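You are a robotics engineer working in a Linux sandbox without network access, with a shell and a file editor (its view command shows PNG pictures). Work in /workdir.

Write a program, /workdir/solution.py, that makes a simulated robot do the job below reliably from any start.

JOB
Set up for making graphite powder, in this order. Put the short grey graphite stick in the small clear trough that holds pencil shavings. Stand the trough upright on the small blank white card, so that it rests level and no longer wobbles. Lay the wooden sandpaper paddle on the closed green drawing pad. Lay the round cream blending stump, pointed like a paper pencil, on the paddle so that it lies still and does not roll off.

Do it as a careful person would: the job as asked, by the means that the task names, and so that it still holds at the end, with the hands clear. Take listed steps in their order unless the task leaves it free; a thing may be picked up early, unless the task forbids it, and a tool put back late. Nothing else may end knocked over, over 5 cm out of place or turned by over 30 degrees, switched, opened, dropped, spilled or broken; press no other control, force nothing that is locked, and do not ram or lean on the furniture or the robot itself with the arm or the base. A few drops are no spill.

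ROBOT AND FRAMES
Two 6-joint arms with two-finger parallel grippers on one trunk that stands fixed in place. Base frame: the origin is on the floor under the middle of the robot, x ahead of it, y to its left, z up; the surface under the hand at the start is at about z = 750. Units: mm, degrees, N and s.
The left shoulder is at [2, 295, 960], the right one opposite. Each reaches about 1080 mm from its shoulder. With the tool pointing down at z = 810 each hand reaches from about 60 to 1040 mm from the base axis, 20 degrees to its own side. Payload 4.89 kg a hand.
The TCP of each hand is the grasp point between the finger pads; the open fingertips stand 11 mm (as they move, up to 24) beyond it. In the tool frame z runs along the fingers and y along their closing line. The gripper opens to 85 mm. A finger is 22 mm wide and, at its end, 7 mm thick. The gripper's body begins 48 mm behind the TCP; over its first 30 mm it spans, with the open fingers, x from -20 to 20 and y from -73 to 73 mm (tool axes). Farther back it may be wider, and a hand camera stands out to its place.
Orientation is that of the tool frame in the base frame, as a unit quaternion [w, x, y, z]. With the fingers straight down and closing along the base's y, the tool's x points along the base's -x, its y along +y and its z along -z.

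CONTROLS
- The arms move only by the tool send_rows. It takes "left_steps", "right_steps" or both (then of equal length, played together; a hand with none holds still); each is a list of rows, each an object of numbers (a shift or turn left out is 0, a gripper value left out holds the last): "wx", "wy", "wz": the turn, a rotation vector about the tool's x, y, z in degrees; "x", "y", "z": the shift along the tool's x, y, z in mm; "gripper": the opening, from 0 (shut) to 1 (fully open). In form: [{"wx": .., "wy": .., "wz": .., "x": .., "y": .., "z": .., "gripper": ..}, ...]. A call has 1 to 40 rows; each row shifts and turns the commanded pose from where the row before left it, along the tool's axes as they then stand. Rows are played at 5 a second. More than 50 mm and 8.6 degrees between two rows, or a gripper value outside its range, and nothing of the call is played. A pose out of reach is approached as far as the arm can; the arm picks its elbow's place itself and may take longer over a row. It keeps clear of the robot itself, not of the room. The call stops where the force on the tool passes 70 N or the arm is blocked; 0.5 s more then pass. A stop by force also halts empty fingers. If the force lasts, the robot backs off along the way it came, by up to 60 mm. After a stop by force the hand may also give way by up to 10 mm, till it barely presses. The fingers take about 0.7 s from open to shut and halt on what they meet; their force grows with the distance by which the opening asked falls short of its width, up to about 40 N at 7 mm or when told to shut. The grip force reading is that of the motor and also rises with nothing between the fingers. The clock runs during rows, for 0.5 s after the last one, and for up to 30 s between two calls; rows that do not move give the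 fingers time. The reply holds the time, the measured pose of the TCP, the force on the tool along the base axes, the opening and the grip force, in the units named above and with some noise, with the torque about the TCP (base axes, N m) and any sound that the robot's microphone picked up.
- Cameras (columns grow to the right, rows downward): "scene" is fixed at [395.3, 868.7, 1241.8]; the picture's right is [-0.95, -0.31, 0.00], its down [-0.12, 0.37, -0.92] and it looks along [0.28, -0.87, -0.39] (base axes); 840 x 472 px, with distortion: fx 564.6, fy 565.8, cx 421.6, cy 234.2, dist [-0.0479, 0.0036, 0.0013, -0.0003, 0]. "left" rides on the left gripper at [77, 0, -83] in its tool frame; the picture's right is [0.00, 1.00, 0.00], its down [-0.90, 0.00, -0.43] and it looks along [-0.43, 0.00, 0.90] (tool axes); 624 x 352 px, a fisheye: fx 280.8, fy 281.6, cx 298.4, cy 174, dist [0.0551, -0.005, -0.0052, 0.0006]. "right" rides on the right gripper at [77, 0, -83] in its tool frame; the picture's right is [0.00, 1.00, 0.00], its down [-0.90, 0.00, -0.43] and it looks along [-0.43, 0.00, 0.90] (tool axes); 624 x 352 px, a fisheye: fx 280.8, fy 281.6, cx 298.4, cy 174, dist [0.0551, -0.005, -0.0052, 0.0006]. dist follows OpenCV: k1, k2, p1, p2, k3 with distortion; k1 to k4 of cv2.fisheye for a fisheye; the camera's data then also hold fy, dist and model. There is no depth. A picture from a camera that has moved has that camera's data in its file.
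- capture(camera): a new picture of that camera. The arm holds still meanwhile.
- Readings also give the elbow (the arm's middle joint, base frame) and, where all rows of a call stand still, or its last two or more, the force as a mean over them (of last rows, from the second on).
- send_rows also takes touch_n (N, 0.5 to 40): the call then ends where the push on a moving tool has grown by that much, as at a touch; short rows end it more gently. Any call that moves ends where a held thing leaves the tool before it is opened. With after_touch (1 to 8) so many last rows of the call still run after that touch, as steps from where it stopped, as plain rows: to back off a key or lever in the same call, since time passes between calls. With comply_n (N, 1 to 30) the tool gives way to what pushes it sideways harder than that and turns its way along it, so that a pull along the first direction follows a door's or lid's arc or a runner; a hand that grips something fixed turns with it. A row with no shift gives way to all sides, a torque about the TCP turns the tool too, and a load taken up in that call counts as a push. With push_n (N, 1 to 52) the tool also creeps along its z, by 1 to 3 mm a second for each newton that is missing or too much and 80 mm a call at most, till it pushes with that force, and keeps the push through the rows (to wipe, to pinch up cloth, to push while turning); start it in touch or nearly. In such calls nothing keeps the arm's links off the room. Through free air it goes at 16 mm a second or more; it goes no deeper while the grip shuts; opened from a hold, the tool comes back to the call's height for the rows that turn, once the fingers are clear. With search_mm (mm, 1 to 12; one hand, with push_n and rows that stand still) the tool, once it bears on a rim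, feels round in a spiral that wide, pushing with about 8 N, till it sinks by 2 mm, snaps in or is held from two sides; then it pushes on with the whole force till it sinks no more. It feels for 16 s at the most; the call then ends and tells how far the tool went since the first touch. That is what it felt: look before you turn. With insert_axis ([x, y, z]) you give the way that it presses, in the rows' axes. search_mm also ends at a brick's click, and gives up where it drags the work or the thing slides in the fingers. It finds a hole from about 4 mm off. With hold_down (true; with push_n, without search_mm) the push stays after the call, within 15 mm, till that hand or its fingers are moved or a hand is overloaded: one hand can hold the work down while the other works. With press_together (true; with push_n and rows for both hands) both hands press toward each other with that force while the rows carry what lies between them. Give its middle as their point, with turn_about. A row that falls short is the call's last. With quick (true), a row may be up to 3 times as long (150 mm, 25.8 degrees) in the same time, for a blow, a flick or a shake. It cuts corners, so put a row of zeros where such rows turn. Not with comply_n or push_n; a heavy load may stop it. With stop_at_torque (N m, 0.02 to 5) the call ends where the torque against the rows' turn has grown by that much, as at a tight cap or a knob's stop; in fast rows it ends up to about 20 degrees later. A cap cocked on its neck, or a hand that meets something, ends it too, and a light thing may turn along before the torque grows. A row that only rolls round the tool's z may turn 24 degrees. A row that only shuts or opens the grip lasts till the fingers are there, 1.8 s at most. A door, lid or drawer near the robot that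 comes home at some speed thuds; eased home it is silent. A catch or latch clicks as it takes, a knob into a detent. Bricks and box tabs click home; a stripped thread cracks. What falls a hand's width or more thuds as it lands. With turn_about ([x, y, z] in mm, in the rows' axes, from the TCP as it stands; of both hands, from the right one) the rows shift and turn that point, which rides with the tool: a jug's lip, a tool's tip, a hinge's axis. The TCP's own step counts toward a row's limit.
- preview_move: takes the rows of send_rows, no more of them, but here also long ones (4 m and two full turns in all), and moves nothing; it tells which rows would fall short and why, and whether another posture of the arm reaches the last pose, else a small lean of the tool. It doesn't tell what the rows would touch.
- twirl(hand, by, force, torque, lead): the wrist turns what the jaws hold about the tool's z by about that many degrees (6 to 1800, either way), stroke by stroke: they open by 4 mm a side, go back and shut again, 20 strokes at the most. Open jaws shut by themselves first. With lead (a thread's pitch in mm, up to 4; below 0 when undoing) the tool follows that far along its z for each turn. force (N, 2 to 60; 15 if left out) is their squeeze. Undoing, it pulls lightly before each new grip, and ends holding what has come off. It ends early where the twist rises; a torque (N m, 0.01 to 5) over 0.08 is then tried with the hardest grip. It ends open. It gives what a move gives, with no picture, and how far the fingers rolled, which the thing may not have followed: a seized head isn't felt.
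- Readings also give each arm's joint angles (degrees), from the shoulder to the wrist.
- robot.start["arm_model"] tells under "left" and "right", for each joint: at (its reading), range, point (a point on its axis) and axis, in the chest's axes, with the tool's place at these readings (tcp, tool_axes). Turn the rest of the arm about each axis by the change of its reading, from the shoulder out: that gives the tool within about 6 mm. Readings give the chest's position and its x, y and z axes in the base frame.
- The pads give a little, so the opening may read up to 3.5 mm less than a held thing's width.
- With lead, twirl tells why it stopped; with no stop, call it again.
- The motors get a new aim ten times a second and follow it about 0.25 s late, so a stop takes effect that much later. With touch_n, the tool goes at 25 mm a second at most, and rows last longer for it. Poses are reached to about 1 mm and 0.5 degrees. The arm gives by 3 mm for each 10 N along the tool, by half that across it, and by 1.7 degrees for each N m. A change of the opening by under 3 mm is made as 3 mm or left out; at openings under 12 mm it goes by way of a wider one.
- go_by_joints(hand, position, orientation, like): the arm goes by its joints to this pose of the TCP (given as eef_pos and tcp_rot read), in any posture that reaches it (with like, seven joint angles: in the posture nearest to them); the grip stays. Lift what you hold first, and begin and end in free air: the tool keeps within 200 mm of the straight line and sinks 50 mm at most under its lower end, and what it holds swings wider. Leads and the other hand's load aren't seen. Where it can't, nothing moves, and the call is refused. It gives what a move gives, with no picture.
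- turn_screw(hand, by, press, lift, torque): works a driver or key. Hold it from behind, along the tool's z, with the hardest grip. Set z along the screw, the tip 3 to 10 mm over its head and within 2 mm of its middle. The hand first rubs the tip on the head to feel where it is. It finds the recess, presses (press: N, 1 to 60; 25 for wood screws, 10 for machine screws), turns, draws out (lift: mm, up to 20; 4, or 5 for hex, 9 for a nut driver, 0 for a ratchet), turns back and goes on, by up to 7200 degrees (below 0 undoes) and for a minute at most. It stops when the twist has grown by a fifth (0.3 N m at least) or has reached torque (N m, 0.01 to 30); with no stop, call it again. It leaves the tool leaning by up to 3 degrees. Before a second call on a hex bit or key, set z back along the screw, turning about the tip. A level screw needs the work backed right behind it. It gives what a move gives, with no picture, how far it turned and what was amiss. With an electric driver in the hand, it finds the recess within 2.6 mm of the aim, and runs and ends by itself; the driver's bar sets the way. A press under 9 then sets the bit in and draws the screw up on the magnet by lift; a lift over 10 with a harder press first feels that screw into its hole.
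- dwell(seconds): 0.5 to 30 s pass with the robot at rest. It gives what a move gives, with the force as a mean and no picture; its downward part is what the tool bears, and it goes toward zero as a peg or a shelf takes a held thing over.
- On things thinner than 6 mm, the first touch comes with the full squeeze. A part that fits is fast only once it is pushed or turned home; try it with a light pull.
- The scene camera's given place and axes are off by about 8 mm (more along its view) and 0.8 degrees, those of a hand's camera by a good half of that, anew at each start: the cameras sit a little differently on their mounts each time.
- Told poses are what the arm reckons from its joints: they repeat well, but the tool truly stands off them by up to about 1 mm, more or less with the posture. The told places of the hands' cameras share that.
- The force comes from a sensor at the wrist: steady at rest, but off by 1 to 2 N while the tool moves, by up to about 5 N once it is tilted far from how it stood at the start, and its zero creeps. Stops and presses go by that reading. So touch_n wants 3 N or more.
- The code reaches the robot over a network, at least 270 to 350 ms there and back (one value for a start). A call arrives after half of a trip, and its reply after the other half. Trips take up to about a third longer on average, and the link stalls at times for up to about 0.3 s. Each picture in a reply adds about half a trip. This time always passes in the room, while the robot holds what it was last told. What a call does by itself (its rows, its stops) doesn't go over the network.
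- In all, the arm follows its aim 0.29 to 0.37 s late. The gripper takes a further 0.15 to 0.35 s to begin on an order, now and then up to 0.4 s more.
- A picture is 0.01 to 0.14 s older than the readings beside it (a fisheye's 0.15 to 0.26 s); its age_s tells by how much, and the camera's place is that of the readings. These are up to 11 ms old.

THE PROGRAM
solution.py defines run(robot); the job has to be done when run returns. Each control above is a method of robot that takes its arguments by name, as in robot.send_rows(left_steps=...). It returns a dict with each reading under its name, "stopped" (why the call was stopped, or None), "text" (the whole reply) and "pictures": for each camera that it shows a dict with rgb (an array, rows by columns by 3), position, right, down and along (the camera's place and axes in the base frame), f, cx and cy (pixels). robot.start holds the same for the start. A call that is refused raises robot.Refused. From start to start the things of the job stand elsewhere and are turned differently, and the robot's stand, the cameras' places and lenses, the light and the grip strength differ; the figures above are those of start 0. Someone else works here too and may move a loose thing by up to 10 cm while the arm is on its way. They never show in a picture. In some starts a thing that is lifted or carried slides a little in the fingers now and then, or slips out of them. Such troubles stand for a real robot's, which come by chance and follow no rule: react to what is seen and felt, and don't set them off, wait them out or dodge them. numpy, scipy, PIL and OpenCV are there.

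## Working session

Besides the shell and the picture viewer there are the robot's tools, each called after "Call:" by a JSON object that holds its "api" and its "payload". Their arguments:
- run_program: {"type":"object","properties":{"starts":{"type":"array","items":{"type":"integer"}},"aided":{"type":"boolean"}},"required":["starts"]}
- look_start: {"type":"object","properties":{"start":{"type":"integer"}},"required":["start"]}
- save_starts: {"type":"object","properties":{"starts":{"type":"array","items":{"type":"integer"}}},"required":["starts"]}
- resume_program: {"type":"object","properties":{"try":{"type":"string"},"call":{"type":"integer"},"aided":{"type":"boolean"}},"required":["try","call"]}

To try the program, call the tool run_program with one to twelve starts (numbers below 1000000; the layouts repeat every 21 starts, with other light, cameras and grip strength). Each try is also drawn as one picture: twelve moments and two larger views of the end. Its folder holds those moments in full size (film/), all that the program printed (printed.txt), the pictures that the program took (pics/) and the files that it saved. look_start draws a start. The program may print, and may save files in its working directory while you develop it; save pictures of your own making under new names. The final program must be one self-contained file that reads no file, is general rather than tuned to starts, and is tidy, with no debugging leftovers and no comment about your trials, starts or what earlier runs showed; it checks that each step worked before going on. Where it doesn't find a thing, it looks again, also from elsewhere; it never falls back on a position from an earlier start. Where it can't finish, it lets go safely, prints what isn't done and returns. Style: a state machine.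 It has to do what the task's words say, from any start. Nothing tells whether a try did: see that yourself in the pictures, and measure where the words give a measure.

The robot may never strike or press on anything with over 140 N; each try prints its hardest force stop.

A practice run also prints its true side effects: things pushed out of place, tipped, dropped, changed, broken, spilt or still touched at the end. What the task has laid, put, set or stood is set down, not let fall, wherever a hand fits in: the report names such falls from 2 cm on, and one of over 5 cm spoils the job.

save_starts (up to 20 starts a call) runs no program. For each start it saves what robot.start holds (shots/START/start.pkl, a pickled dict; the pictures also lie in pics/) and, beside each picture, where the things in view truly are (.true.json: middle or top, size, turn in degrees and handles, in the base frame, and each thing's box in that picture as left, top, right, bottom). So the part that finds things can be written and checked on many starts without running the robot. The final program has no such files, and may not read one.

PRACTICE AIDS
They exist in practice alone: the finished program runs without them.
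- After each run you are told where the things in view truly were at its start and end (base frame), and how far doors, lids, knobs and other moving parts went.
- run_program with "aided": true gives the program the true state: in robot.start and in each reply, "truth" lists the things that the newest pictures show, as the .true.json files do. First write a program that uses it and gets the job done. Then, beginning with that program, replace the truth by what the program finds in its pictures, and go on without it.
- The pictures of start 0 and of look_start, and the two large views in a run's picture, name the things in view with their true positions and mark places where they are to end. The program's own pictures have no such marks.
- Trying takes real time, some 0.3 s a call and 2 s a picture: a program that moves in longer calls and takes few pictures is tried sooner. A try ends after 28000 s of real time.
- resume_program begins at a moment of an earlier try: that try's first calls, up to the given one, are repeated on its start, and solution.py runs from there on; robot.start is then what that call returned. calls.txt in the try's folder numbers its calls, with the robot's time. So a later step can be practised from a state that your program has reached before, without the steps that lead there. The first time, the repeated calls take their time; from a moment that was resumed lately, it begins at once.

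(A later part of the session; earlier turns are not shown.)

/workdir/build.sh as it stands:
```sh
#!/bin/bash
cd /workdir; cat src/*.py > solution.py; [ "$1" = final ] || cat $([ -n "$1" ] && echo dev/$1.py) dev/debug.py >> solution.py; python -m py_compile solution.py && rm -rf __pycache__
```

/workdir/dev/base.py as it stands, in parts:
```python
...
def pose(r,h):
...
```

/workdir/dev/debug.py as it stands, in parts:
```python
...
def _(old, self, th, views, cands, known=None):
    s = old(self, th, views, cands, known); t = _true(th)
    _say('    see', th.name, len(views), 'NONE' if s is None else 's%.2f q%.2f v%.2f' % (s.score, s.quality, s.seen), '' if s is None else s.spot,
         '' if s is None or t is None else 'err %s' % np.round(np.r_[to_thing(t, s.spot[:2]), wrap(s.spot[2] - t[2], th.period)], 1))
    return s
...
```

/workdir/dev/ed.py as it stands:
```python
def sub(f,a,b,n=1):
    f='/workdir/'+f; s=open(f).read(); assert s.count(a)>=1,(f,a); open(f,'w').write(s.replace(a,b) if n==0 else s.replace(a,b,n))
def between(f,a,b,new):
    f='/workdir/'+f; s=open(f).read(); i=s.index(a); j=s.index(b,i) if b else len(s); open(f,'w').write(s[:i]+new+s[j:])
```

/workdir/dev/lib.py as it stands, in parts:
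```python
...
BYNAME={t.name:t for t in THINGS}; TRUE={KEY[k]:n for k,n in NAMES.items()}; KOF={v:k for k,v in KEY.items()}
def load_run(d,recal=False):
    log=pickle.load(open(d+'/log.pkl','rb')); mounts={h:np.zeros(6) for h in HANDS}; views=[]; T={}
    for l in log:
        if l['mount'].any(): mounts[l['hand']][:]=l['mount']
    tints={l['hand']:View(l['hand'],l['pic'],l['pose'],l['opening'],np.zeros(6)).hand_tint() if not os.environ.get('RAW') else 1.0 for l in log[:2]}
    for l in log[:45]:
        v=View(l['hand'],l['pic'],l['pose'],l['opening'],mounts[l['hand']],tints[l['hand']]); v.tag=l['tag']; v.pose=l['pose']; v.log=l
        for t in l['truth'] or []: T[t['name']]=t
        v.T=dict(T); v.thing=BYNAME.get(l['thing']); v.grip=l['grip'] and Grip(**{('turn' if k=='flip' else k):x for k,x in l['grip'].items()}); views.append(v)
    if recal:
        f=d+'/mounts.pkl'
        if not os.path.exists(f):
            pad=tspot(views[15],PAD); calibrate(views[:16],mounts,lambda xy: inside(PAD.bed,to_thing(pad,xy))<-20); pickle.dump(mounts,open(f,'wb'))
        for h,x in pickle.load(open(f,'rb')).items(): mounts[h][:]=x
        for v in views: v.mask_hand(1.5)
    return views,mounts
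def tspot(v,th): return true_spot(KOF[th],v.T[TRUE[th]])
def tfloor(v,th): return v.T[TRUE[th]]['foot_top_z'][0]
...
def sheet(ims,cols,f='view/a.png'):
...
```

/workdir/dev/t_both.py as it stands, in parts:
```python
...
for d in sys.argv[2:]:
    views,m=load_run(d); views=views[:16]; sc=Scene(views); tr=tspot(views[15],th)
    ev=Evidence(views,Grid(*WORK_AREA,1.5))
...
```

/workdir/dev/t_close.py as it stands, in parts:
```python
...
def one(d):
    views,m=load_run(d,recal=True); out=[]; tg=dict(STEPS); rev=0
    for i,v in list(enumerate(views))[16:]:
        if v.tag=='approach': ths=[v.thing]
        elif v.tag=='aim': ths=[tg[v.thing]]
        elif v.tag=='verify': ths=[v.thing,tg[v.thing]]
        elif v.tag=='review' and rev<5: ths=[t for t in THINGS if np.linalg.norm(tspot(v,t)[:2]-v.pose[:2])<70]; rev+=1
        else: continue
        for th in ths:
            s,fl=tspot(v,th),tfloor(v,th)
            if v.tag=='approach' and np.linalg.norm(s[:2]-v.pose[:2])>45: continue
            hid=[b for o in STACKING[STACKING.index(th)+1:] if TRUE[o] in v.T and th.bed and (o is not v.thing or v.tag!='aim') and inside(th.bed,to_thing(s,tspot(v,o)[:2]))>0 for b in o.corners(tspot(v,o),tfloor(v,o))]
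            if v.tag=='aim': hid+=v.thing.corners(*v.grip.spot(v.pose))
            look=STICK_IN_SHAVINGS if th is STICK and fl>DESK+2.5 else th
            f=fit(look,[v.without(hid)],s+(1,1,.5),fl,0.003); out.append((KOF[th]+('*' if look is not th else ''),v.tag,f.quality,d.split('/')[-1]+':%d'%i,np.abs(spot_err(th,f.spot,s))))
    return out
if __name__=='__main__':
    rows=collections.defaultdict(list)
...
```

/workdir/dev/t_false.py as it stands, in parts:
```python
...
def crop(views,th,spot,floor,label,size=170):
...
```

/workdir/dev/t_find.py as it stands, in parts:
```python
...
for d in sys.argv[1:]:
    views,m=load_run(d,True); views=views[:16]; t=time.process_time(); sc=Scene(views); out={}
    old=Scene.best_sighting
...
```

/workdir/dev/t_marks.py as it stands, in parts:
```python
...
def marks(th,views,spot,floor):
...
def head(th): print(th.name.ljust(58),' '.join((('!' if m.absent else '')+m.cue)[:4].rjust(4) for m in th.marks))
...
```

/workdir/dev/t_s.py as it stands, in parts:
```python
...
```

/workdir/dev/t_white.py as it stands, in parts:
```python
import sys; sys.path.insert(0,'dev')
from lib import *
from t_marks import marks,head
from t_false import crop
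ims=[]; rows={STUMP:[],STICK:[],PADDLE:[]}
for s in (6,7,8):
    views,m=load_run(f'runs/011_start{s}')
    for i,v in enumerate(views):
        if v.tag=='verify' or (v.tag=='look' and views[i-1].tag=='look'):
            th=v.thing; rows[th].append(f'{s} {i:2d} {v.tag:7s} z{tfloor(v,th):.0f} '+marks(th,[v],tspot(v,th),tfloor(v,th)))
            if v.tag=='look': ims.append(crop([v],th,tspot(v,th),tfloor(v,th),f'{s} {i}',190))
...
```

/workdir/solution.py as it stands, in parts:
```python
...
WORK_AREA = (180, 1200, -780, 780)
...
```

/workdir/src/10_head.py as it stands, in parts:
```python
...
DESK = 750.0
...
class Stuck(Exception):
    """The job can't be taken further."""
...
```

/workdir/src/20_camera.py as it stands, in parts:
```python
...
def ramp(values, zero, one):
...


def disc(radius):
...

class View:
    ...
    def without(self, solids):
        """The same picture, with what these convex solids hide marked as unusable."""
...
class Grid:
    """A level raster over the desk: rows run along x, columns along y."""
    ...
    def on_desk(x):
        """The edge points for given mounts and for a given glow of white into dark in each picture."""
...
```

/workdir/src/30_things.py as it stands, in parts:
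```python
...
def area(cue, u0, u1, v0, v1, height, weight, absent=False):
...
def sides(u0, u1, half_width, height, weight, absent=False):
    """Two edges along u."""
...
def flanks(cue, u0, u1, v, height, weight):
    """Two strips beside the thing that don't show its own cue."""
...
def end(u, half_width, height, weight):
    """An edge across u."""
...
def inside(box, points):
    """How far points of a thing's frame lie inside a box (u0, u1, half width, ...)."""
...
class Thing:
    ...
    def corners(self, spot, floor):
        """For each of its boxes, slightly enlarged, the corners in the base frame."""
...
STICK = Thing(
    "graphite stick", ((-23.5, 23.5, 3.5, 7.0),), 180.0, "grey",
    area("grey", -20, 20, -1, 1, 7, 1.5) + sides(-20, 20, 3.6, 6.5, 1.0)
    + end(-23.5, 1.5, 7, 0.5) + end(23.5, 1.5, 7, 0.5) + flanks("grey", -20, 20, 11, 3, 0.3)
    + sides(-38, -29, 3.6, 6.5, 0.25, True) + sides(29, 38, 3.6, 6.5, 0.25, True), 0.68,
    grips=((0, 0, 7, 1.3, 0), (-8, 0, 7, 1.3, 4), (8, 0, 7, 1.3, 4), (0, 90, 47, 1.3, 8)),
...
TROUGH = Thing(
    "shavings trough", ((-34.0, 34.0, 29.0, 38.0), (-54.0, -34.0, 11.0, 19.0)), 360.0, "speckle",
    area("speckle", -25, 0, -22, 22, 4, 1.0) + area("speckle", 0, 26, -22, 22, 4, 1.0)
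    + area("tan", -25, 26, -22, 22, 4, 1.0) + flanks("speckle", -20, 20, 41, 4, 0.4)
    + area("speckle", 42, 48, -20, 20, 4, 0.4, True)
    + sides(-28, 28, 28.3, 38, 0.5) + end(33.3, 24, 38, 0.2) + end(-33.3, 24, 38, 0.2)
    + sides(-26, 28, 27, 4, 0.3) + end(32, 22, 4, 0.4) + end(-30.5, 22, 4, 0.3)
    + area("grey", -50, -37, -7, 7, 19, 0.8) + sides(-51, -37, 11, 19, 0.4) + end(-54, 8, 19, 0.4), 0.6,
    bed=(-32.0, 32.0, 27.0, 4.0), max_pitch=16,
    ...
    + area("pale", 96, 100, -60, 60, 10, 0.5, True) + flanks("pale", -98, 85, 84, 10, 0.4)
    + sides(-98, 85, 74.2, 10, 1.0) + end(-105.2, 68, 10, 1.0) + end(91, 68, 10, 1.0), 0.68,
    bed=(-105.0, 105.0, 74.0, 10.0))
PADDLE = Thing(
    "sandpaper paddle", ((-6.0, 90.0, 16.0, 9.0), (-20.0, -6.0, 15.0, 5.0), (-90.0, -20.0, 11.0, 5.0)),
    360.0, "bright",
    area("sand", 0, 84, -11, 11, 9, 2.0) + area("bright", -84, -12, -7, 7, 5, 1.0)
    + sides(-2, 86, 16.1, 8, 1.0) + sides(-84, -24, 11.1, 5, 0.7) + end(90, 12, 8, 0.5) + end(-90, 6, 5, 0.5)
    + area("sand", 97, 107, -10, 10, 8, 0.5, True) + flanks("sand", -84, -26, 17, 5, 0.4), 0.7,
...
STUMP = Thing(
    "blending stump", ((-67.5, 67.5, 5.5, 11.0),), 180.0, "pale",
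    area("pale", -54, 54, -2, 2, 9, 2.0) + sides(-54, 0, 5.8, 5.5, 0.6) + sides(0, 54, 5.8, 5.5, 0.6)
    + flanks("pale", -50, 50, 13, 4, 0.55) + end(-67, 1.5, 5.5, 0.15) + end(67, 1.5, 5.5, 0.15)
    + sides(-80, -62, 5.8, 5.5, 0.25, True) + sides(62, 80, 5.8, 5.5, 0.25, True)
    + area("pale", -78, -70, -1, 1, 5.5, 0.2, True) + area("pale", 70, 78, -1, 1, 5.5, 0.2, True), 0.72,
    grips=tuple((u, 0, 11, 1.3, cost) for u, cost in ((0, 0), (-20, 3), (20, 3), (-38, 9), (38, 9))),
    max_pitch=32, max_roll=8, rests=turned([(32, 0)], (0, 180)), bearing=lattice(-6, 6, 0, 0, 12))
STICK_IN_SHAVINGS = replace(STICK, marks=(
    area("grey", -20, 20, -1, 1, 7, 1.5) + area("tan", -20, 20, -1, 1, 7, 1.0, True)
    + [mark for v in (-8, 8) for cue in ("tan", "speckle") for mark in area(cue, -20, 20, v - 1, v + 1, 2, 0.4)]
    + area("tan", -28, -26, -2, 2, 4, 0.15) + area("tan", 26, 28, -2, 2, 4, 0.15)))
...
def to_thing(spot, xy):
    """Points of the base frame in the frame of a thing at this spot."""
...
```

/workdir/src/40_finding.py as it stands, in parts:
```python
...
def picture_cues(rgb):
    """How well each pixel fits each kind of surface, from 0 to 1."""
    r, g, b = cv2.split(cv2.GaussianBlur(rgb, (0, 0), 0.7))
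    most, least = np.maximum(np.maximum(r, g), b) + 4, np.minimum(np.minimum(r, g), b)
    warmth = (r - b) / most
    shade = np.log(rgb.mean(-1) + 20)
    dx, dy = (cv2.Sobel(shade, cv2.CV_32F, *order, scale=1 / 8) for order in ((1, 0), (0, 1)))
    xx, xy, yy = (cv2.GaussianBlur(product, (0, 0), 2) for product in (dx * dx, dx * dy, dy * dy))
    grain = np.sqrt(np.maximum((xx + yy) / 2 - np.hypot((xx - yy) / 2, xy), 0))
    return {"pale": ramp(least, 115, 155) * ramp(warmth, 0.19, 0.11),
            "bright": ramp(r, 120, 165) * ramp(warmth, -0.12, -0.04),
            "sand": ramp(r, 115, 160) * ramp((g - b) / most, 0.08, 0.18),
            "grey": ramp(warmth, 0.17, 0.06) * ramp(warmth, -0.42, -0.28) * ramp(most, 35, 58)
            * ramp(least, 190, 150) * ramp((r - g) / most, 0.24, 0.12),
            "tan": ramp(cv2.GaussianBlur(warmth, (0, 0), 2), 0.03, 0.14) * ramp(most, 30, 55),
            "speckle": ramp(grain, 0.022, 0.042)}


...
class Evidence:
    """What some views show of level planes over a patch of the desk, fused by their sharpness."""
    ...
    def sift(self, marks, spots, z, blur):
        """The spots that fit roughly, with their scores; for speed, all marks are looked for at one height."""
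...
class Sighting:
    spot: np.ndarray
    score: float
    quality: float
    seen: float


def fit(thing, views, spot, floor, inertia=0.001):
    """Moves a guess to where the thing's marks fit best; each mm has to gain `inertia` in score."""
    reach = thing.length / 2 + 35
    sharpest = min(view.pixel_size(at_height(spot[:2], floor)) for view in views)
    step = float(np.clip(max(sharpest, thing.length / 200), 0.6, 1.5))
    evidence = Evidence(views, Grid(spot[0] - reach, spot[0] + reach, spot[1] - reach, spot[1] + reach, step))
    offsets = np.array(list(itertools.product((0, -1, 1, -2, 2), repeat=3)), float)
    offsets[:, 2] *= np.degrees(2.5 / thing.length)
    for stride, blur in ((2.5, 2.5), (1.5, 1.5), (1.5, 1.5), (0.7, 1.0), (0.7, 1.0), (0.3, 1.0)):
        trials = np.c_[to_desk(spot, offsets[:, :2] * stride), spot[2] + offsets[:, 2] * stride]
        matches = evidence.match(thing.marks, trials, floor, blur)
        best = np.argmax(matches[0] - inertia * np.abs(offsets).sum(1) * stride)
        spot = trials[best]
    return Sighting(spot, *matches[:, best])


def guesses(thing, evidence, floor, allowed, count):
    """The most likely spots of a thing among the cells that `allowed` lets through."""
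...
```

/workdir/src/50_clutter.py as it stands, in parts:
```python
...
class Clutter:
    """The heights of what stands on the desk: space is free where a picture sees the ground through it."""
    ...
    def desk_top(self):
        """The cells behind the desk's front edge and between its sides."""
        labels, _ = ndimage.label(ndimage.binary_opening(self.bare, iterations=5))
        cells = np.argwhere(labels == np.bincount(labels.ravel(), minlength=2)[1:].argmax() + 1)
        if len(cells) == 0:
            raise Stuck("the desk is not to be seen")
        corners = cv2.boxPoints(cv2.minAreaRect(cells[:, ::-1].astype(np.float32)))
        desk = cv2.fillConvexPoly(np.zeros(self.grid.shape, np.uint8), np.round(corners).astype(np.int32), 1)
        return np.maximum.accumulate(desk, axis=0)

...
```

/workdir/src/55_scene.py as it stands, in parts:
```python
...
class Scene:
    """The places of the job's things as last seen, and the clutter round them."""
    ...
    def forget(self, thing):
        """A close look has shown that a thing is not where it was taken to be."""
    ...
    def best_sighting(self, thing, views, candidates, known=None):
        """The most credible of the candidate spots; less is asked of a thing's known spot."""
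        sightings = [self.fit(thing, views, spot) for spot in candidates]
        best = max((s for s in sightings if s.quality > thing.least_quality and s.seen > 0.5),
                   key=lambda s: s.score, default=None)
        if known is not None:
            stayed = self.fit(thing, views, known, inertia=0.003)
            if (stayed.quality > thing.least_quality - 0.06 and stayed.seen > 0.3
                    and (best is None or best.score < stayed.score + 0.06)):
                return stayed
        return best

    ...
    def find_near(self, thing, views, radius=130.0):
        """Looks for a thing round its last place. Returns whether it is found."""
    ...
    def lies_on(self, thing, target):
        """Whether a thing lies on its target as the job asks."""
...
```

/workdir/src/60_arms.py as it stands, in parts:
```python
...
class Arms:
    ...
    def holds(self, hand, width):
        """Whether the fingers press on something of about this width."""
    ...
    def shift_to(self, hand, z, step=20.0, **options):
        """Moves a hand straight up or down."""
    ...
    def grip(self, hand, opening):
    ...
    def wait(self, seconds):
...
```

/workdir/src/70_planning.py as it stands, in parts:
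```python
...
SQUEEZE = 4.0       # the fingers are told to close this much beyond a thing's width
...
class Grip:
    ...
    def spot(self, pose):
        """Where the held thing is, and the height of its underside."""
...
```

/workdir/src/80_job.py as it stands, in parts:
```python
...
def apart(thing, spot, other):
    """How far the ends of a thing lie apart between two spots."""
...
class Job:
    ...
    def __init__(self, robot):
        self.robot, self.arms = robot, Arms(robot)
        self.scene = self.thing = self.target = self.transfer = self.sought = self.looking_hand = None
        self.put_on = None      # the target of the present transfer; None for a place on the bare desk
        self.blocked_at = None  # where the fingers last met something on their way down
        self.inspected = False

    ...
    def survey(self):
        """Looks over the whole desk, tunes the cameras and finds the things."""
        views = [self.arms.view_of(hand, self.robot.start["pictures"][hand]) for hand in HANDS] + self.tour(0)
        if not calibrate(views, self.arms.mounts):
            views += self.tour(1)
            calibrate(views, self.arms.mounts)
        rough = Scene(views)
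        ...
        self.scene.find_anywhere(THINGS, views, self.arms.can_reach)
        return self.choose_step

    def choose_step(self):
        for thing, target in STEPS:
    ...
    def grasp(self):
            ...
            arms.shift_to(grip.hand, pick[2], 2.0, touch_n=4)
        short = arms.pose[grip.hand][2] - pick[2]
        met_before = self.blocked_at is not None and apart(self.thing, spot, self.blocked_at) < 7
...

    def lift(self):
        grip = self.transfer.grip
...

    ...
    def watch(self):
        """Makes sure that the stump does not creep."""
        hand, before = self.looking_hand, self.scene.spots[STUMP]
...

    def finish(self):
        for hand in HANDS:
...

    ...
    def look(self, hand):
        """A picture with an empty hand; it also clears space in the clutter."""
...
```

View /workdir/view/a.png

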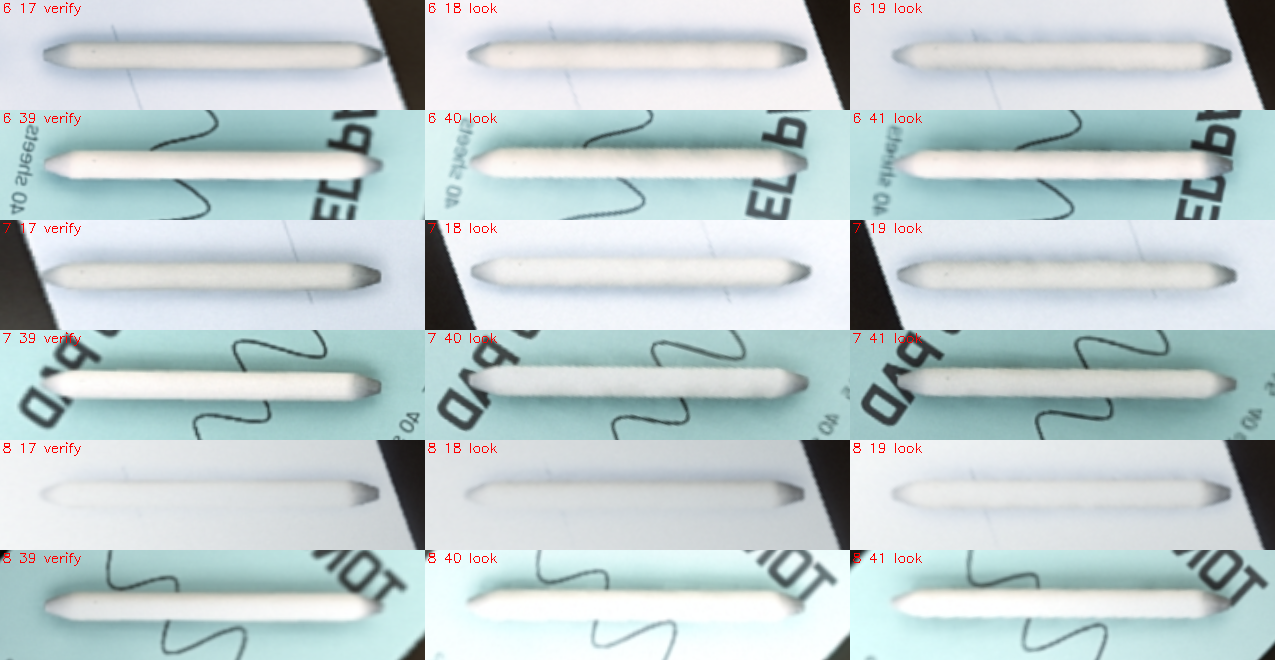

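```bash
cd /workdir && python - <<'E'
import sys; sys.path.insert(0,'dev')
from ed import *
sub('src/40_finding.py','''    return {"pale": ramp(least, 115, 155) * ramp(warmth, 0.19, 0.11),
''','''    ridge = cv2.morphologyEx(cv2.GaussianBlur(2 * r - b, (0, 0), 1.5), cv2.MORPH_TOPHAT, disc(14))
    pale = ramp(least, 115, 155) * ramp(warmth, 0.19, 0.11)
    return {"pale": pale,
            "cream": pale * ramp(ridge, 4, 10),
''')
between('src/30_things.py','''    "blending stump", (''','''    grips=tuple((u, 0, 11''','''    "blending stump", ((-67.5, 67.5, 5.5, 11.0),), 180.0, "cream",
    area("cream", -52, 52, -2, 2, 9, 2.0) + sides(-54, 0, 5.8, 5.5, 0.5) + sides(0, 54, 5.8, 5.5, 0.5)
    + flanks("cream", -50, 50, 11, 4, 0.55) + end(-67, 1.5, 5.5, 0.1) + end(67, 1.5, 5.5, 0.1)
    + sides(-80, -62, 5.8, 5.5, 0.25, True) + sides(62, 80, 5.8, 5.5, 0.25, True)
    + area("cream", -78, -66, -1, 1, 5.5, 0.3, True) + area("cream", 66, 78, -1, 1, 5.5, 0.3, True), 0.72,
''')
sub('dev/lib.py','def load_run(d,recal=False):','def load_run(d,recal=False,n=45):')
sub('dev/lib.py','log[:45]','log[:n]')
open('dev/t_white.py','w').write('''import sys; sys.path.insert(0,'dev')
from lib import *
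from t_marks import marks,head
head(STUMP)
for s in (6,7,8):
    views,m=load_run(f'runs/011_start{s}',n=60); th=STUMP
    for i,v in enumerate(views):
        if v.thing is STUMP and v.tag in('verify','look'): print(f'{s} {i:2d} {v.tag:7s} z{tfloor(v,th):.0f} '+marks(th,[v],tspot(v,th),tfloor(v,th)))
        if v.tag=='tour' and (i+1==len(views) or views[i+1].tag!='tour'): print(f'{s} {i:2d} tour    z{tfloor(v,th):.0f} '+marks(th,views[i-13:i+1],tspot(v,th),tfloor(v,th)))
''')
sub('dev/t_both.py','load_run(d)','load_run(d,True)')
E
export OMP_NUM_THREADS=1; python dev/t_white.py > /tmp/a.txt & python dev/t_both.py stump $(cat dev/runs.txt | cut -d' ' -f1-12); wait; cat /tmp/a.txt
```

```text
blending stump                                             crea edge edge edge edge !cre !cre edge edge !edg !edg !edg !edg !cre !cre
_start1           s0.85 q0.85 v1.00 [-1.5  0.4  0. ]    100   75   75   65   76   91   93   19   12   86   76   92   88   83   95
_start3           s0.88 q0.88 v1.00 [-0.   0.3  0.3]     99   77   71   78   69  100   87   33   34   99  100   91   91   92   96
_start4           s0.89 q0.89 v1.00 [-0.  -1.7  0. ]     97   72   78   75   78   88  100   37   46   89   87   99   93   96  100
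_start5           s0.89 q0.89 v1.00 [0. 0. 0.]          100   83   72   83   66   99   90   41   46   89   93   89   94   93   98
_start9           s0.90 q0.90 v1.00 [-5.   0.7  0. ]    100   88   76   85   81   93   87   45   18   98   95   92   89   95   95
start11           s0.89 q0.89 v1.00 [ 1.5 -0.3 -0.3]    100   75   78   71   78   91   97   36   31   87   95   97   96   96   99
start12           s0.89 q0.89 v1.00 [-0.  -0.7 -0.3]    100   82   74   82   76   99   94   32   13   86   95  100   99   89   94
start13           s0.88 q0.88 v1.00 [-1.4  0.7  0. ]     99   75   72   67   78   91  100   36   20   94   94   92   97   90   99
start14           s0.88 q0.88 v1.00 [0.7 0.8 0.3]       100   77   69   78   69   98   91   40   33   95   88   88   95   93   95
start15           s0.87 q0.87 v1.00 [-1.   0.7  0. ]    100   71   78   69   74   95   97   27   20   94   95   99   89   85   95
start16           s0.86 q0.86 v1.00 [ 0.3 -0.4  0. ]    100   70   77   69   77   91   97   32   14   85   88   90   89   88   90
start17           s0.88 q0.88 v1.00 [0. 0. 0.]          100   78   73   74   76   94   92   42   28   89   91   93   96   94   98

_start1 894,540   s0.75 q0.75 v1.00 [-14.4   0.7  -1.1]   94   80   44   63   64   94   89    0    0   63   82   87   95   24  100
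_start3 1115,570  s0.68 q0.68 v1.00 [0. 0. 0.]           54   84   88   75   67   24  100   45    0  100  100   56   60   97   91
_start4 910,227   s0.77 q0.77 v1.00 [14.4 -1.1 -1.6]     90   62   68   43   88   84  100    2    0   94  100   89   60  100   52
_start5 795,-189  s0.64 q0.64 v1.00 [0. 0. 0.]           75   43   16   64   33   87   30    6   61  100  100   96  100  100   99
_start9 1035,381  s0.77 q0.77 v1.00 [14.4  1.1  1.6]     91   68   74   84   55   96   83    7    0  100  100   66   96  100   26
start11 849,331   s0.78 q0.78 v1.00 [14.4 -0.7 -1.5]     95   66   67   58   75   90   97   11    0   98  100   71   69  100   37
start12 1115,617  s0.68 q0.68 v1.00 [0. 0. 0.]           58   86   88   73   67   23  100   19    0  100   99   54   70  100   93
start13 844,428   s0.75 q0.75 v1.00 [-14.4  -0.7   1.1]   92   36   76   65   60   85  100    0    2   91   88  100  100   37  100
start14 708,479   s0.70 q0.70 v1.00 [-5. -0.  0.]        81   53   39   44   53   94   91    0    5   90   81  100  100   34  100
start15 1067,566  s0.66 q0.66 v1.00 [0. 0. 0.]           56   67   86   77   46   30  100    9    0  100  100   54   79  100   95
start16 746,437   s0.77 q0.77 v1.00 [-14.4  -0.8   1.6]   97   47   79   65   63   89   97    0    0   78   73   97   99   33  100
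start17 1115,569  s0.69 q0.69 v1.00 [0. 0. 0.]           53   81   88   68   70   32  100   52    0  100  100   55   70   98  100
blending stump                                             crea edge edge edge edge !cre !cre edge edge !edg !edg !edg !edg !cre !cre
6 17 verify  z750 s0.93 q0.93 v1.00 [-4.3 -0.7  0.3]     99   86   81   93   82  100   99   55   58   85  100  100  100   87   89
6 18 look    z750 s0.85 q0.85 v1.00 [-0.4 -0.7  0. ]     99   72   73   66   70  100   98   14   21  100   98   97  100  100   45
6 19 look    z750 s0.88 q0.88 v1.00 [-0.3  1.4  0. ]    100   84   71   83   75   92  100   19   26   94  100  100   97  100   50
6 37 tour    z750 s0.62 q0.62 v1.00 [-0.3  1.4  0. ]     66   39   25   32   30   84  100   15   32   92   99  100  100   97   28
6 39 verify  z760 s0.81 q0.81 v1.00 [-5.7  0.   0. ]    100   76   67   81   69   92   68   40   59  100  100  100  100   73   15
6 40 look    z760 s0.82 q0.82 v1.00 [-2.5 -0.7  0.3]    100   81   71   87   71   92   63   37    0  100  100  100  100   45   63
6 41 look    z760 s0.82 q0.82 v1.00 [-0.  -0.3  0. ]    100   78   74   74   71   95   74   26   22  100  100  100  100   19  100
6 59 tour    z760 s0.70 q0.70 v1.00 [-4.7 -0.7  0. ]    100   46   67   46   66   20   78   33   24  100  100  100  100   45   43
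7 17 verify  z750 s0.92 q0.92 v1.00 [ 0.   1.7 -0.7]     99   87   88   84   76   95   96   34   44  100   94  100   90   99   92
7 18 look    z750 s0.87 q0.87 v1.00 [-5.4 -2.5  0. ]     97   56   86   51   94  100   99   42   66  100  100   89   83   86   91
7 19 look    z750 s0.88 q0.88 v1.00 [-4.   1.7  0. ]     95   85   68   89   55   98   97   61   51  100  100   89   95   94   97
7 37 tour    z750 s0.70 q0.70 v1.00 [-0.  -2.2  0. ]     90   40   46   32   43   99   68   26   15  100  100   99   88   42   98
7 39 verify  z760 s0.80 q0.80 v1.00 [ 1.5 -0.  -0.5]    100   76   67   60   77   75   93   10   45   96  100  100  100   14   79
7 40 look    z760 s0.84 q0.84 v1.00 [-4.  -1.8  0.7]    100   66   75   72   76   58   91   29   57   99   96  100  100   80   61
7 41 look    z760 s0.84 q0.84 v1.00 [-1.5 -0.8  0. ]    100   76   65   73   75   89   99   15   53   90   97  100  100   59   47
7 59 tour    z760 s0.74 q0.74 v1.00 [0.7 0.  0. ]       100   81   60   77   65   67   37   17   34   99  100  100   89   53   23
8 17 verify  z750 s0.61 q0.61 v1.00 [-1.4 -1.  -0.3]     55   57   17   67   12  100  100   20   26   97   97  100  100  100   47
8 18 look    z750 s0.64 q0.64 v1.00 [-0.  -0.7 -0.3]     64   64   15   68   14  100  100    0   45   96   96  100  100  100   53
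8 19 look    z750 s0.82 q0.82 v1.00 [-0.7  0.7  0. ]    100   68   50   71   54   95  100   23   19   88  100  100  100  100   52
8 37 tour    z750 s0.52 q0.52 v1.00 [-0.3  1.4  0. ]     46   36   13   28   13   90  100   14   22   92   99  100  100   99   33
8 39 verify  z760 s0.82 q0.82 v1.00 [-4.   0.8 -0.1]    100   83   62   87   79   79   79   48   45  100  100   86  100  100   10
8 40 look    z760 s0.80 q0.80 v1.00 [-6.4  0.3  0.4]    100   81   57   90   53   87   67    4   12  100   97   88   93  100   43
8 41 look    z760 s0.82 q0.82 v1.00 [-0.3 -0.7  0. ]    100   82   69   79   74   84   77    0    0  100   99   92  100   59   97
8 59 tour    z760 s0.72 q0.72 v1.00 [-4.5 -0.7  0.3]    100   62   68   65   71   48   71   20   24  100  100  100   95    0   68
```

```bash
cd /workdir && python - <<'E'
import sys; sys.path.insert(0,'dev')
from ed import *
sub('src/30_things.py','end(-54, 8, 19, 0.4), 0.6,','end(-54, 8, 19, 0.4), 0.53,')
sub('src/30_things.py','end(91, 68, 10, 1.0), 0.68,','end(91, 68, 10, 1.0), 0.64,')
sub('src/80_job.py','''        self.blocked_at = None  # where the fingers last met something on their way down
''','''        self.misses = []        # the spots from which the fingers came away empty
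''')
between('src/80_job.py','''        short = arms.pose[grip.hand][2] - pick[2]''','''    def lift(self):''','''        misses = sum(apart(self.thing, spot, missed) < 7 for missed in self.misses)
        if arms.pose[grip.hand][2] - pick[2] < (25 if misses else 3):
            arms.grip(grip.hand, grip.width - SQUEEZE)
            if arms.holds(grip.hand, grip.width):
                self.misses = []
                return self.lift
            arms.grip(grip.hand, grip.opening)
        self.misses.append(spot)
        arms.shift_to(grip.hand, hover[2], 10.0)
        if misses >= 3:
            self.scene.forget(self.thing)
        return self.plan

''')
sub('src/80_job.py','''                return self.choose_step
        raise Stuck(f"the {self.sought.name} is not to be found")''','''                return self.choose_step
            self.scene.refuted[self.sought].clear()
        raise Stuck(f"the {self.sought.name} is not to be found")''')
between('src/80_job.py','''        """Makes sure that the stump does not creep."""''','''    def finish(self):''','''        """Makes sure that the stump does not creep: two pictures from one pose have to agree."""
        spots = []
        for pause in (0.5, 4.0):
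            self.arms.wait(pause)
            if not self.scene.find_near(STUMP, [self.look(self.looking_hand)]):
                return self.review
            spots.append(self.scene.spots[STUMP])
        still = abs(to_thing(spots[0], spots[1][:2])[1]) < 1.5
        return self.finish if still and self.scene.lies_on(STUMP, PADDLE) else self.review

''')
E
./build.sh; export OMP_NUM_THREADS=1; python dev/t_close.py $(cat dev/runs.txt) | grep stump; R=($(cat dev/runs.txt)); (python dev/t_find.py ${R[@]:0:11} > /tmp/a.txt &  python dev/t_find.py ${R[@]:11} > /tmp/b.txt; wait); cat /tmp/a.txt /tmp/b.txt | sed 's/ vs /|/g; s/ | / /g' | cut -c1-8,17-
```

```text
stump   approach n 22 q min 0.86 0.86 p20 0.88 med 0.90 | err max [6.2 1.1 0.5] | 013_start15:26 012_start1:30
stump   review   n 24 q min 0.48 0.55 p20 0.64 med 0.80 | err max [8.1 2.2 2.2] | 013_start16:33 013_start15:30
stump   verify   n 21 q min 0.53 0.58 p20 0.60 med 0.77 | err max [9.4 2.9 2.9] | 013_start15:28 012_start4:31
_start1  card #0/6 0.88|0.66 pad #0/5 0.77|0.48 trough #0/6 0.70|0.37 paddle #0/5 0.84|0.61 stump #0/6 0.85|0.67 stick #0/7 0.82|0.63
_start3  card #0/6 0.89|0.65 pad #0/6 0.88|0.47 trough #0/6 0.74|0.37 paddle #0/5 0.90|0.65 stump #0/6 0.88|0.68 stick #0/7 0.84|0.63
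_start4  card #0/6 0.90|0.65 pad #0/6 0.90|0.53 trough #0/6 0.74|0.35 paddle #0/6 0.90|0.56 stump #0/6 0.89|0.68 stick #0/7 0.86|0.65
_start5  card #0/6 0.90|0.66 pad #0/4 0.88|0.43 trough #0/6 0.74|0.35 paddle #0/5 0.87|0.51 stump #-/6 0.00|0.64 stick #0/6 0.85|0.64
_start9  card #0/6 0.87|0.64 pad #0/5 0.88|0.43 trough #0/6 0.73|0.38 paddle #0/6 0.88|0.65 stump #0/6 0.90|0.68 stick #0/7 0.86|0.67
start11  card #0/6 0.89|0.66 pad #0/6 0.87|0.48 trough #0/6 0.71|0.39 paddle #0/5 0.90|0.66 stump #0/6 0.89|0.69 stick #0/7 0.86|0.62
start12  card #0/6 0.91|0.65 pad #0/4 0.87|0.49 trough #0/6 0.72|0.37 paddle #0/6 0.88|0.64 stump #0/6 0.89|0.69 stick #0/7 0.85|0.70
start13  card #0/6 0.89|0.65 pad #0/4 0.85|0.40 trough #0/6 0.73|0.38 paddle #0/5 0.85|0.61 stump #0/6 0.88|0.69 stick #0/6 0.85|0.60
start14  card #0/6 0.89|0.67 pad #0/6 0.88|0.46 trough #0/6 0.75|0.38 paddle #0/2 0.89|0.00 stump #0/6 0.88|0.67 stick #0/7 0.82|0.65
start15  card #0/6 0.88|0.65 pad #0/6 0.89|0.46 trough #0/6 0.73|0.00 paddle #0/4 0.88|0.58 stump #0/6 0.87|0.66 stick #0/7 0.83|0.67
start16  card #0/6 0.89|0.66 pad #0/4 0.77|0.41 trough #0/6 0.74|0.36 paddle #0/6 0.87|0.67 stump #0/6 0.86|0.68 stick #0/7 0.84|0.64
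start17  card #0/6 0.88|0.65 pad #0/5 0.86|0.42 trough #0/6 0.71|0.38 paddle #0/6 0.89|0.65 stump #0/6 0.88|0.69 stick #0/7 0.84|0.65
start18  card #0/6 0.89|0.66 pad #0/6 0.84|0.52 trough #0/6 0.73|0.37 paddle #0/4 0.88|0.57 stump #0/6 0.88|0.68 stick #0/7 0.86|0.64
start19  card #0/6 0.90|0.67 pad #0/6 0.84|0.42 trough #0/6 0.76|0.37 paddle #0/6 0.87|0.61 stump #0/6 0.88|0.68 stick #0/6 0.80|0.65
start20  card #0/6 0.90|0.68 pad #0/6 0.89|0.53 trough #0/6 0.73|0.36 paddle #0/6 0.89|0.66 stump #0/6 0.88|0.67 stick #0/6 0.86|0.62
_start2  card #0/6 0.90|0.67 pad #0/5 0.80|0.42 trough #0/6 0.73|0.39 paddle #0/6 0.88|0.64 stump #0/6 0.89|0.67 stick #0/6 0.85|0.65
_start7  card #0/6 0.90|0.67 pad #0/6 0.87|0.44 trough #0/6 0.73|0.35 paddle #0/5 0.89|0.52 stump #0/6 0.87|0.67 stick #0/7 0.85|0.62
_start8  card #0/6 0.89|0.65 pad #0/5 0.88|0.56 trough #0/6 0.74|0.42 paddle #0/6 0.87|0.64 stump #0/6 0.87|0.66 stick #0/7 0.84|0.65
start10  card #0/6 0.90|0.66 pad #0/6 0.89|0.58 trough #0/6 0.71|0.40 paddle #0/6 0.90|0.58 stump #0/6 0.84|0.67 stick #0/6 0.82|0.64
_start0  card #0/6 0.91|0.67 pad #0/5 0.90|0.44 trough #0/6 0.72|0.38 paddle #0/6 0.86|0.64 stump #0/6 0.88|0.70 stick #0/7 0.75|0.62
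_start6  card #0/6 0.90|0.67 pad #0/6 0.84|0.57 trough #0/6 0.76|0.39 paddle #0/6 0.88|0.65 stump #0/6 0.86|0.66 stick #0/7 0.87|0.62
```

```bash
cd /workdir && python - <<'E'
import sys; sys.path.insert(0,'dev')
from ed import *
sub('src/40_finding.py','''    ridge = cv2.morphologyEx(cv2.GaussianBlur(2 * r - b, (0, 0), 1.5), cv2.MORPH_TOPHAT, disc(14))
    pale = ramp(least, 115, 155) * ramp(warmth, 0.19, 0.11)
''','''    pale = ramp(least, 115, 155) * ramp(warmth, 0.19, 0.11)
    ridge = cv2.morphologyEx(cv2.GaussianBlur(pale * (2 * r - b), (0, 0), 1.5), cv2.MORPH_TOPHAT, disc(14))
''')
E
export OMP_NUM_THREADS=1; python dev/t_close.py $(cat dev/runs.txt) | grep stump; python - <<'E'
import sys; sys.path.insert(0,'dev')
from lib import *
from t_marks import marks,head
from t_false import crop
views,m=load_run('runs/012_start5',True); views=views[:16]; tr=tspot(views[15],STUMP); sc=Scene(views)
ev=Evidence(views,Grid(*WORK_AREA,1.5))
print(tr, sc.on_desk(tr[:2]))
c=guesses(STUMP,ev,DESK,lambda xy: sc.on_desk(xy)&(np.minimum(np.hypot(xy[...,0]-60,xy[...,1]-420),np.hypot(xy[...,0]-60,xy[...,1]+420))<1080),6)
for s in c: f=fit(STUMP,views,s,DESK); print(s,np.exp(ev.sift(STUMP.marks,np.float32([s]),756,1.8)[:,3]),f)
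views,m=load_run('runs/013_start12',True); views=views[:16]; sc=Scene(views); ev=Evidence(views,Grid(*WORK_AREA,1.5))
c=guesses(STICK,ev,DESK,lambda xy: sc.on_desk(xy)&(np.minimum(np.hypot(xy[...,0]-60,xy[...,1]-420),np.hypot(xy[...,0]-60,xy[...,1]+420))<1080),6); head(STICK); ims=[]
for s in c: f=fit(STICK,views,s,DESK); print(str(f.spot.round()).ljust(18),marks(STICK,views,f.spot,DESK)); ims.append(crop(views,STICK,f.spot,DESK,'%.2f'%f.score))
sheet(ims,6)
E
```

```text
stump   approach n 22 q min 0.86 0.86 p20 0.88 med 0.90 | err max [6.2 1.1 0.5] | 013_start15:26 012_start1:30
stump   review   n 24 q min 0.74 0.76 p20 0.81 med 0.84 | err max [7.6 1.8 0.8] | 009_start8:30 013_start15:30
stump   verify   n 21 q min 0.75 0.79 p20 0.81 med 0.86 | err max [5.9 1.3 1.4] | 013_start15:28 009_start8:27
[723. 508. -19.] False
[ 798.   -192.    171.12] [0.65] Sighting(spot=array([ 795.81, -189.84,  171.12]), score=np.float64(0.6378162137411281), quality=np.float64(0.6378159756108784), seen=np.float64(1.000001))
[ 924.   -462.     89.64] [0.6] Sighting(spot=array([ 924.7 , -462.  ,   90.38]), score=np.float64(0.5732506348010895), quality=np.float64(0.5732505098895742), seen=np.float64(1.0000011226646313))
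[897.    48.     4.07] [0.57] Sighting(spot=array([904.29,  47.  ,   1.74]), score=np.float64(0.5895662369157819), quality=np.float64(0.5895660736852577), seen=np.float64(1.000001))
[840.   48.  175.2] [0.56] Sighting(spot=array([832.98,  52.5 , 171.48]), score=np.float64(0.5971357717066355), quality=np.float64(0.5971356031706667), seen=np.float64(1.000001))
[ 756.  -186.   175.2] [0.55] Sighting(spot=array([ 761.11, -184.92,  174.46]), score=np.float64(0.5637810108304192), quality=np.float64(0.5637809063878467), seen=np.float64(1.000001))
[609.   189.    20.37] [0.54] Sighting(spot=array([606.93, 187.45,  22.71]), score=np.float64(0.5531163316996746), quality=np.float64(0.5531162926395154), seen=np.float64(1.0000011226646313))
graphite stick                                             grey edge edge edge edge !gre !gre !edg !edg !edg !edg
[ 557. -305.  170.] s0.85 q0.85 v1.00 [0.3 0.  0. ]        93   80   81   53   53   99   95  100  100  100  100
[861. 188.  70.]   s0.63 q0.63 v1.00 [0. 0. 0.]           87   75   61    0   37  100  100   43   45   93   85
[1114.  577.   96.] s0.58 q0.58 v1.00 [ 0.7 -0.   0. ]     61   41   74   47    0   94  100  100  100   76   66
[1088. -403.  112.] s0.54 q0.54 v1.00 [0. 0. 0.]           64   28   31   36   32   44  100  100  100  100  100
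[903. -78. 108.]   s0.54 q0.54 v1.00 [0. 0. 0.]           68   19   49    9   30   83  100   96  100  100  100
[858. 181.  69.]   s0.56 q0.56 v1.00 [0. 0. 0.]           87   73   61    0    0  100  100   45   55   95   95
```

View /workdir/view/a.png

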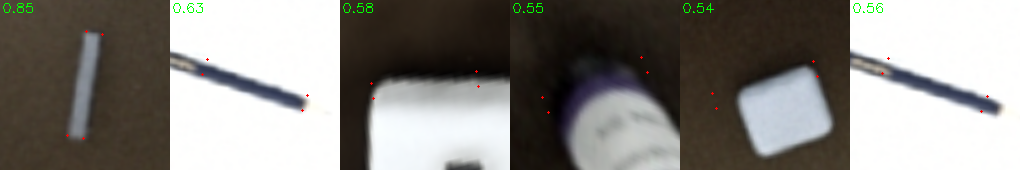

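```bash
cd /workdir && cat > dev/t_desk.py <<'E'
import sys; sys.path.insert(0,'dev')
from lib import *
from multiprocessing import Pool
def one(d):
    views,m=load_run(d,True,16); c=Clutter(views)
    im=np.dstack([c.bare*200,c.bare*200,c.desk*120+c.bare*100]).astype(np.uint8)[::-1,::-1]
    im=cv2.resize(im,None,fx=.3,fy=.3,interpolation=cv2.INTER_AREA); cv2.putText(im,d[-7:],(2,12),0,.45,(0,255,0))
    xy=c.grid.xy[c.desk>0]
    return im,(d[-7:],xy[:,0].min(),xy[:,1].min(),xy[:,1].max())
if __name__=='__main__':
    o=Pool(2).map(one,sys.argv[1:],1); sheet([x[0] for x in o],6); print(' '.join('%s:%d,%d,%d'%x[1] for x in o))
E
export OMP_NUM_THREADS=1; python dev/t_desk.py $(cat dev/runs.txt)
```

```text
_start1:386,-652,694 _start3:444,-646,694 _start4:238,-602,744 _start5:394,-646,256 _start9:438,-602,740 start11:390,-650,694 start12:442,-596,740 start13:440,-600,740 start14:436,-550,750 start15:392,-648,694 start16:486,-650,716 start17:438,-648,696 start18:394,-596,738 start19:440,-596,738 start20:488,-648,708 _start2:436,-648,696 _start7:388,-646,694 _start8:386,-602,740 start10:392,-596,736 _start0:444,-598,740 _start6:388,-600,740
```

View /workdir/view/a.png

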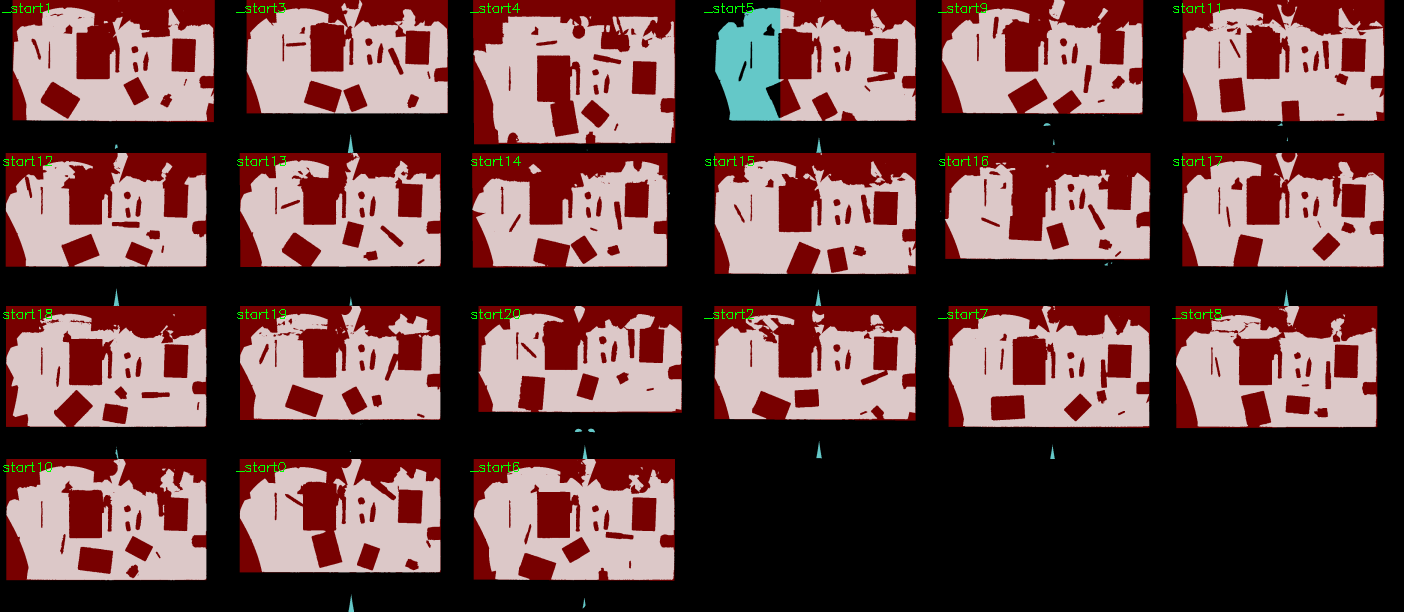

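```bash
cd /workdir && python - <<'E'
import sys; sys.path.insert(0,'dev')
from ed import *
sub('src/50_clutter.py','''        cells = np.argwhere(labels == np.bincount(labels.ravel(), minlength=2)[1:].argmax() + 1)
''','''        large = np.bincount(labels.ravel()) * self.grid.step ** 2 > 180 ** 2
        cells = np.argwhere(large[labels] & (labels > 0))
''')
sub('src/40_finding.py','''    quality: float
    seen: float
''','''    margin: float   # by how much the seen marks are met better than they have to be
    seen: float
''')
sub('src/40_finding.py','''    return Sighting(spot, *matches[:, best])''','''    score, quality, seen = matches[:, best]
    return Sighting(spot, score, quality - thing.least_quality, seen)''')
sub('src/55_scene.py','s.quality > thing.least_quality and','s.margin > 0 and')
sub('src/55_scene.py','''            if (stayed.quality > thing.least_quality - 0.06 and stayed.seen > 0.3
                    and (best is None or best.score < stayed.score + 0.06)):
''','''            if stayed.margin > -0.06 and stayed.seen > 0.3 and (best is None or best.score < stayed.score + 0.06):
''')
sub('dev/debug.py',"(s.score, s.quality, s.seen)","(s.score, s.margin + 0, s.seen)")
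sub('dev/t_marks.py','f.quality','f.margin+th.least_quality')
sub('dev/t_close.py','f.quality','f.margin+look.least_quality')
E
export OMP_NUM_THREADS=1; cat > dev/t_empty.py <<'E'
import sys; sys.path.insert(0,'dev')
from lib import *
from multiprocessing import Pool
from t_marks import marks,head
def one(d):
    views,m=load_run(d,True,24); out=[]; tr=tspot(views[15],TROUGH)
    aim=[v for v in views if v.tag=='aim' and v.thing is STICK][0]
    for vs in (views[:16],[aim.without(STICK.corners(*aim.grip.spot(aim.pose)))]):
        ev=Evidence(vs,Grid(tr[0]-80,tr[0]+80,tr[1]-80,tr[1]+80,1.5))
        c=guesses(STICK_IN_SHAVINGS,ev,DESK+4,lambda xy: inside(TROUGH.bed,to_thing(tr,xy))>0,3)
        ss=[fit(STICK_IN_SHAVINGS,vs,s,DESK+4) for s in c]; b=max(ss,key=lambda s:s.margin*(1 if s.seen>.5 else 99 if s.margin<0 else -99),default=None)
        out.append(b and (b.margin+STICK_IN_SHAVINGS.least_quality,d[-7:]+' '+str(to_thing(tr,b.spot[:2]).round())+marks(STICK_IN_SHAVINGS,vs,b.spot,DESK+4)))
    return out
if __name__=='__main__':
    o=Pool(2).map(one,sys.argv[1:],1); head(STICK_IN_SHAVINGS)
    for k in (0,1): print('\n'.join(x[1] for x in sorted([x[k] for x in o if x[k]],reverse=True)[:4]))
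E
python dev/t_empty.py $(cat dev/runs.txt); python dev/t_s.py runs/009_start10 18,21,29 stick >/dev/null; python - <<'E'
import sys; sys.path.insert(0,'dev')
from lib import *
from t_marks import marks,head
for d,i in (('009_start10',29),('009_start8',28),('012_start9',28),('013_start15',21),('013_start13',21)):
    views,m=load_run('runs/'+d,True); v=views[i]; print(d,marks(STICK_IN_SHAVINGS,[v],tspot(v,STICK),tfloor(v,STICK)))
E
```

```text
graphite stick                                             grey !tan  tan spec  tan spec  tan  tan
start12 [-36.   6.]s0.70 q0.70 v1.00 [0. 0. 0.]           65   62   53   74   63   81   98   77
start15 [-40.   2.]s0.67 q0.67 v1.00 [0. 0. 0.]           61   66   56   78   46   70   76  100
_start8 [-37.  -6.]s0.67 q0.67 v1.00 [0. 0. 0.]           66   70   56   93   35   55   81   65
_start2 [-40.   3.]s0.67 q0.67 v1.00 [0. 0. 0.]           65   70   53   73   37   74   50  100
start10 [-40.  -6.]s0.73 q0.73 v1.00 [0. 0. 0.]           82   74   49   70   44   69   70  100
_start8 [-16.  24.]s0.73 q0.73 v1.00 [0. 0. 0.]           75   54   96   29   85   98   97   99
_start7 [-37.  12.]s0.66 q0.66 v1.00 [0. 0. 0.]           77   95   51   50   24   20  100   87
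start15 [-33.   1.]s0.65 q0.65 v1.00 [0. 0. 0.]           70   70   54   47   34   41  100  100
009_start10 s0.75 q0.75 v1.00 [-1.   1.5  0. ]    100  100   56   98   19   97   26    0
009_start8 s0.77 q0.77 v1.00 [-1.   1.5  0. ]     95  100   82  100   39   99    1    2
012_start9 s0.84 q0.84 v1.00 [-0.3 -0.3  0.9]    100  100   80   59   95   64   47   14
013_start15 s0.86 q0.86 v1.00 [-2.2 -0.  -2.1]     80  100   94   81   84   80   99   43
013_start13 s0.88 q0.88 v1.00 [0.  0.8 0. ]       100  100   75  100   64   99   37   21
```

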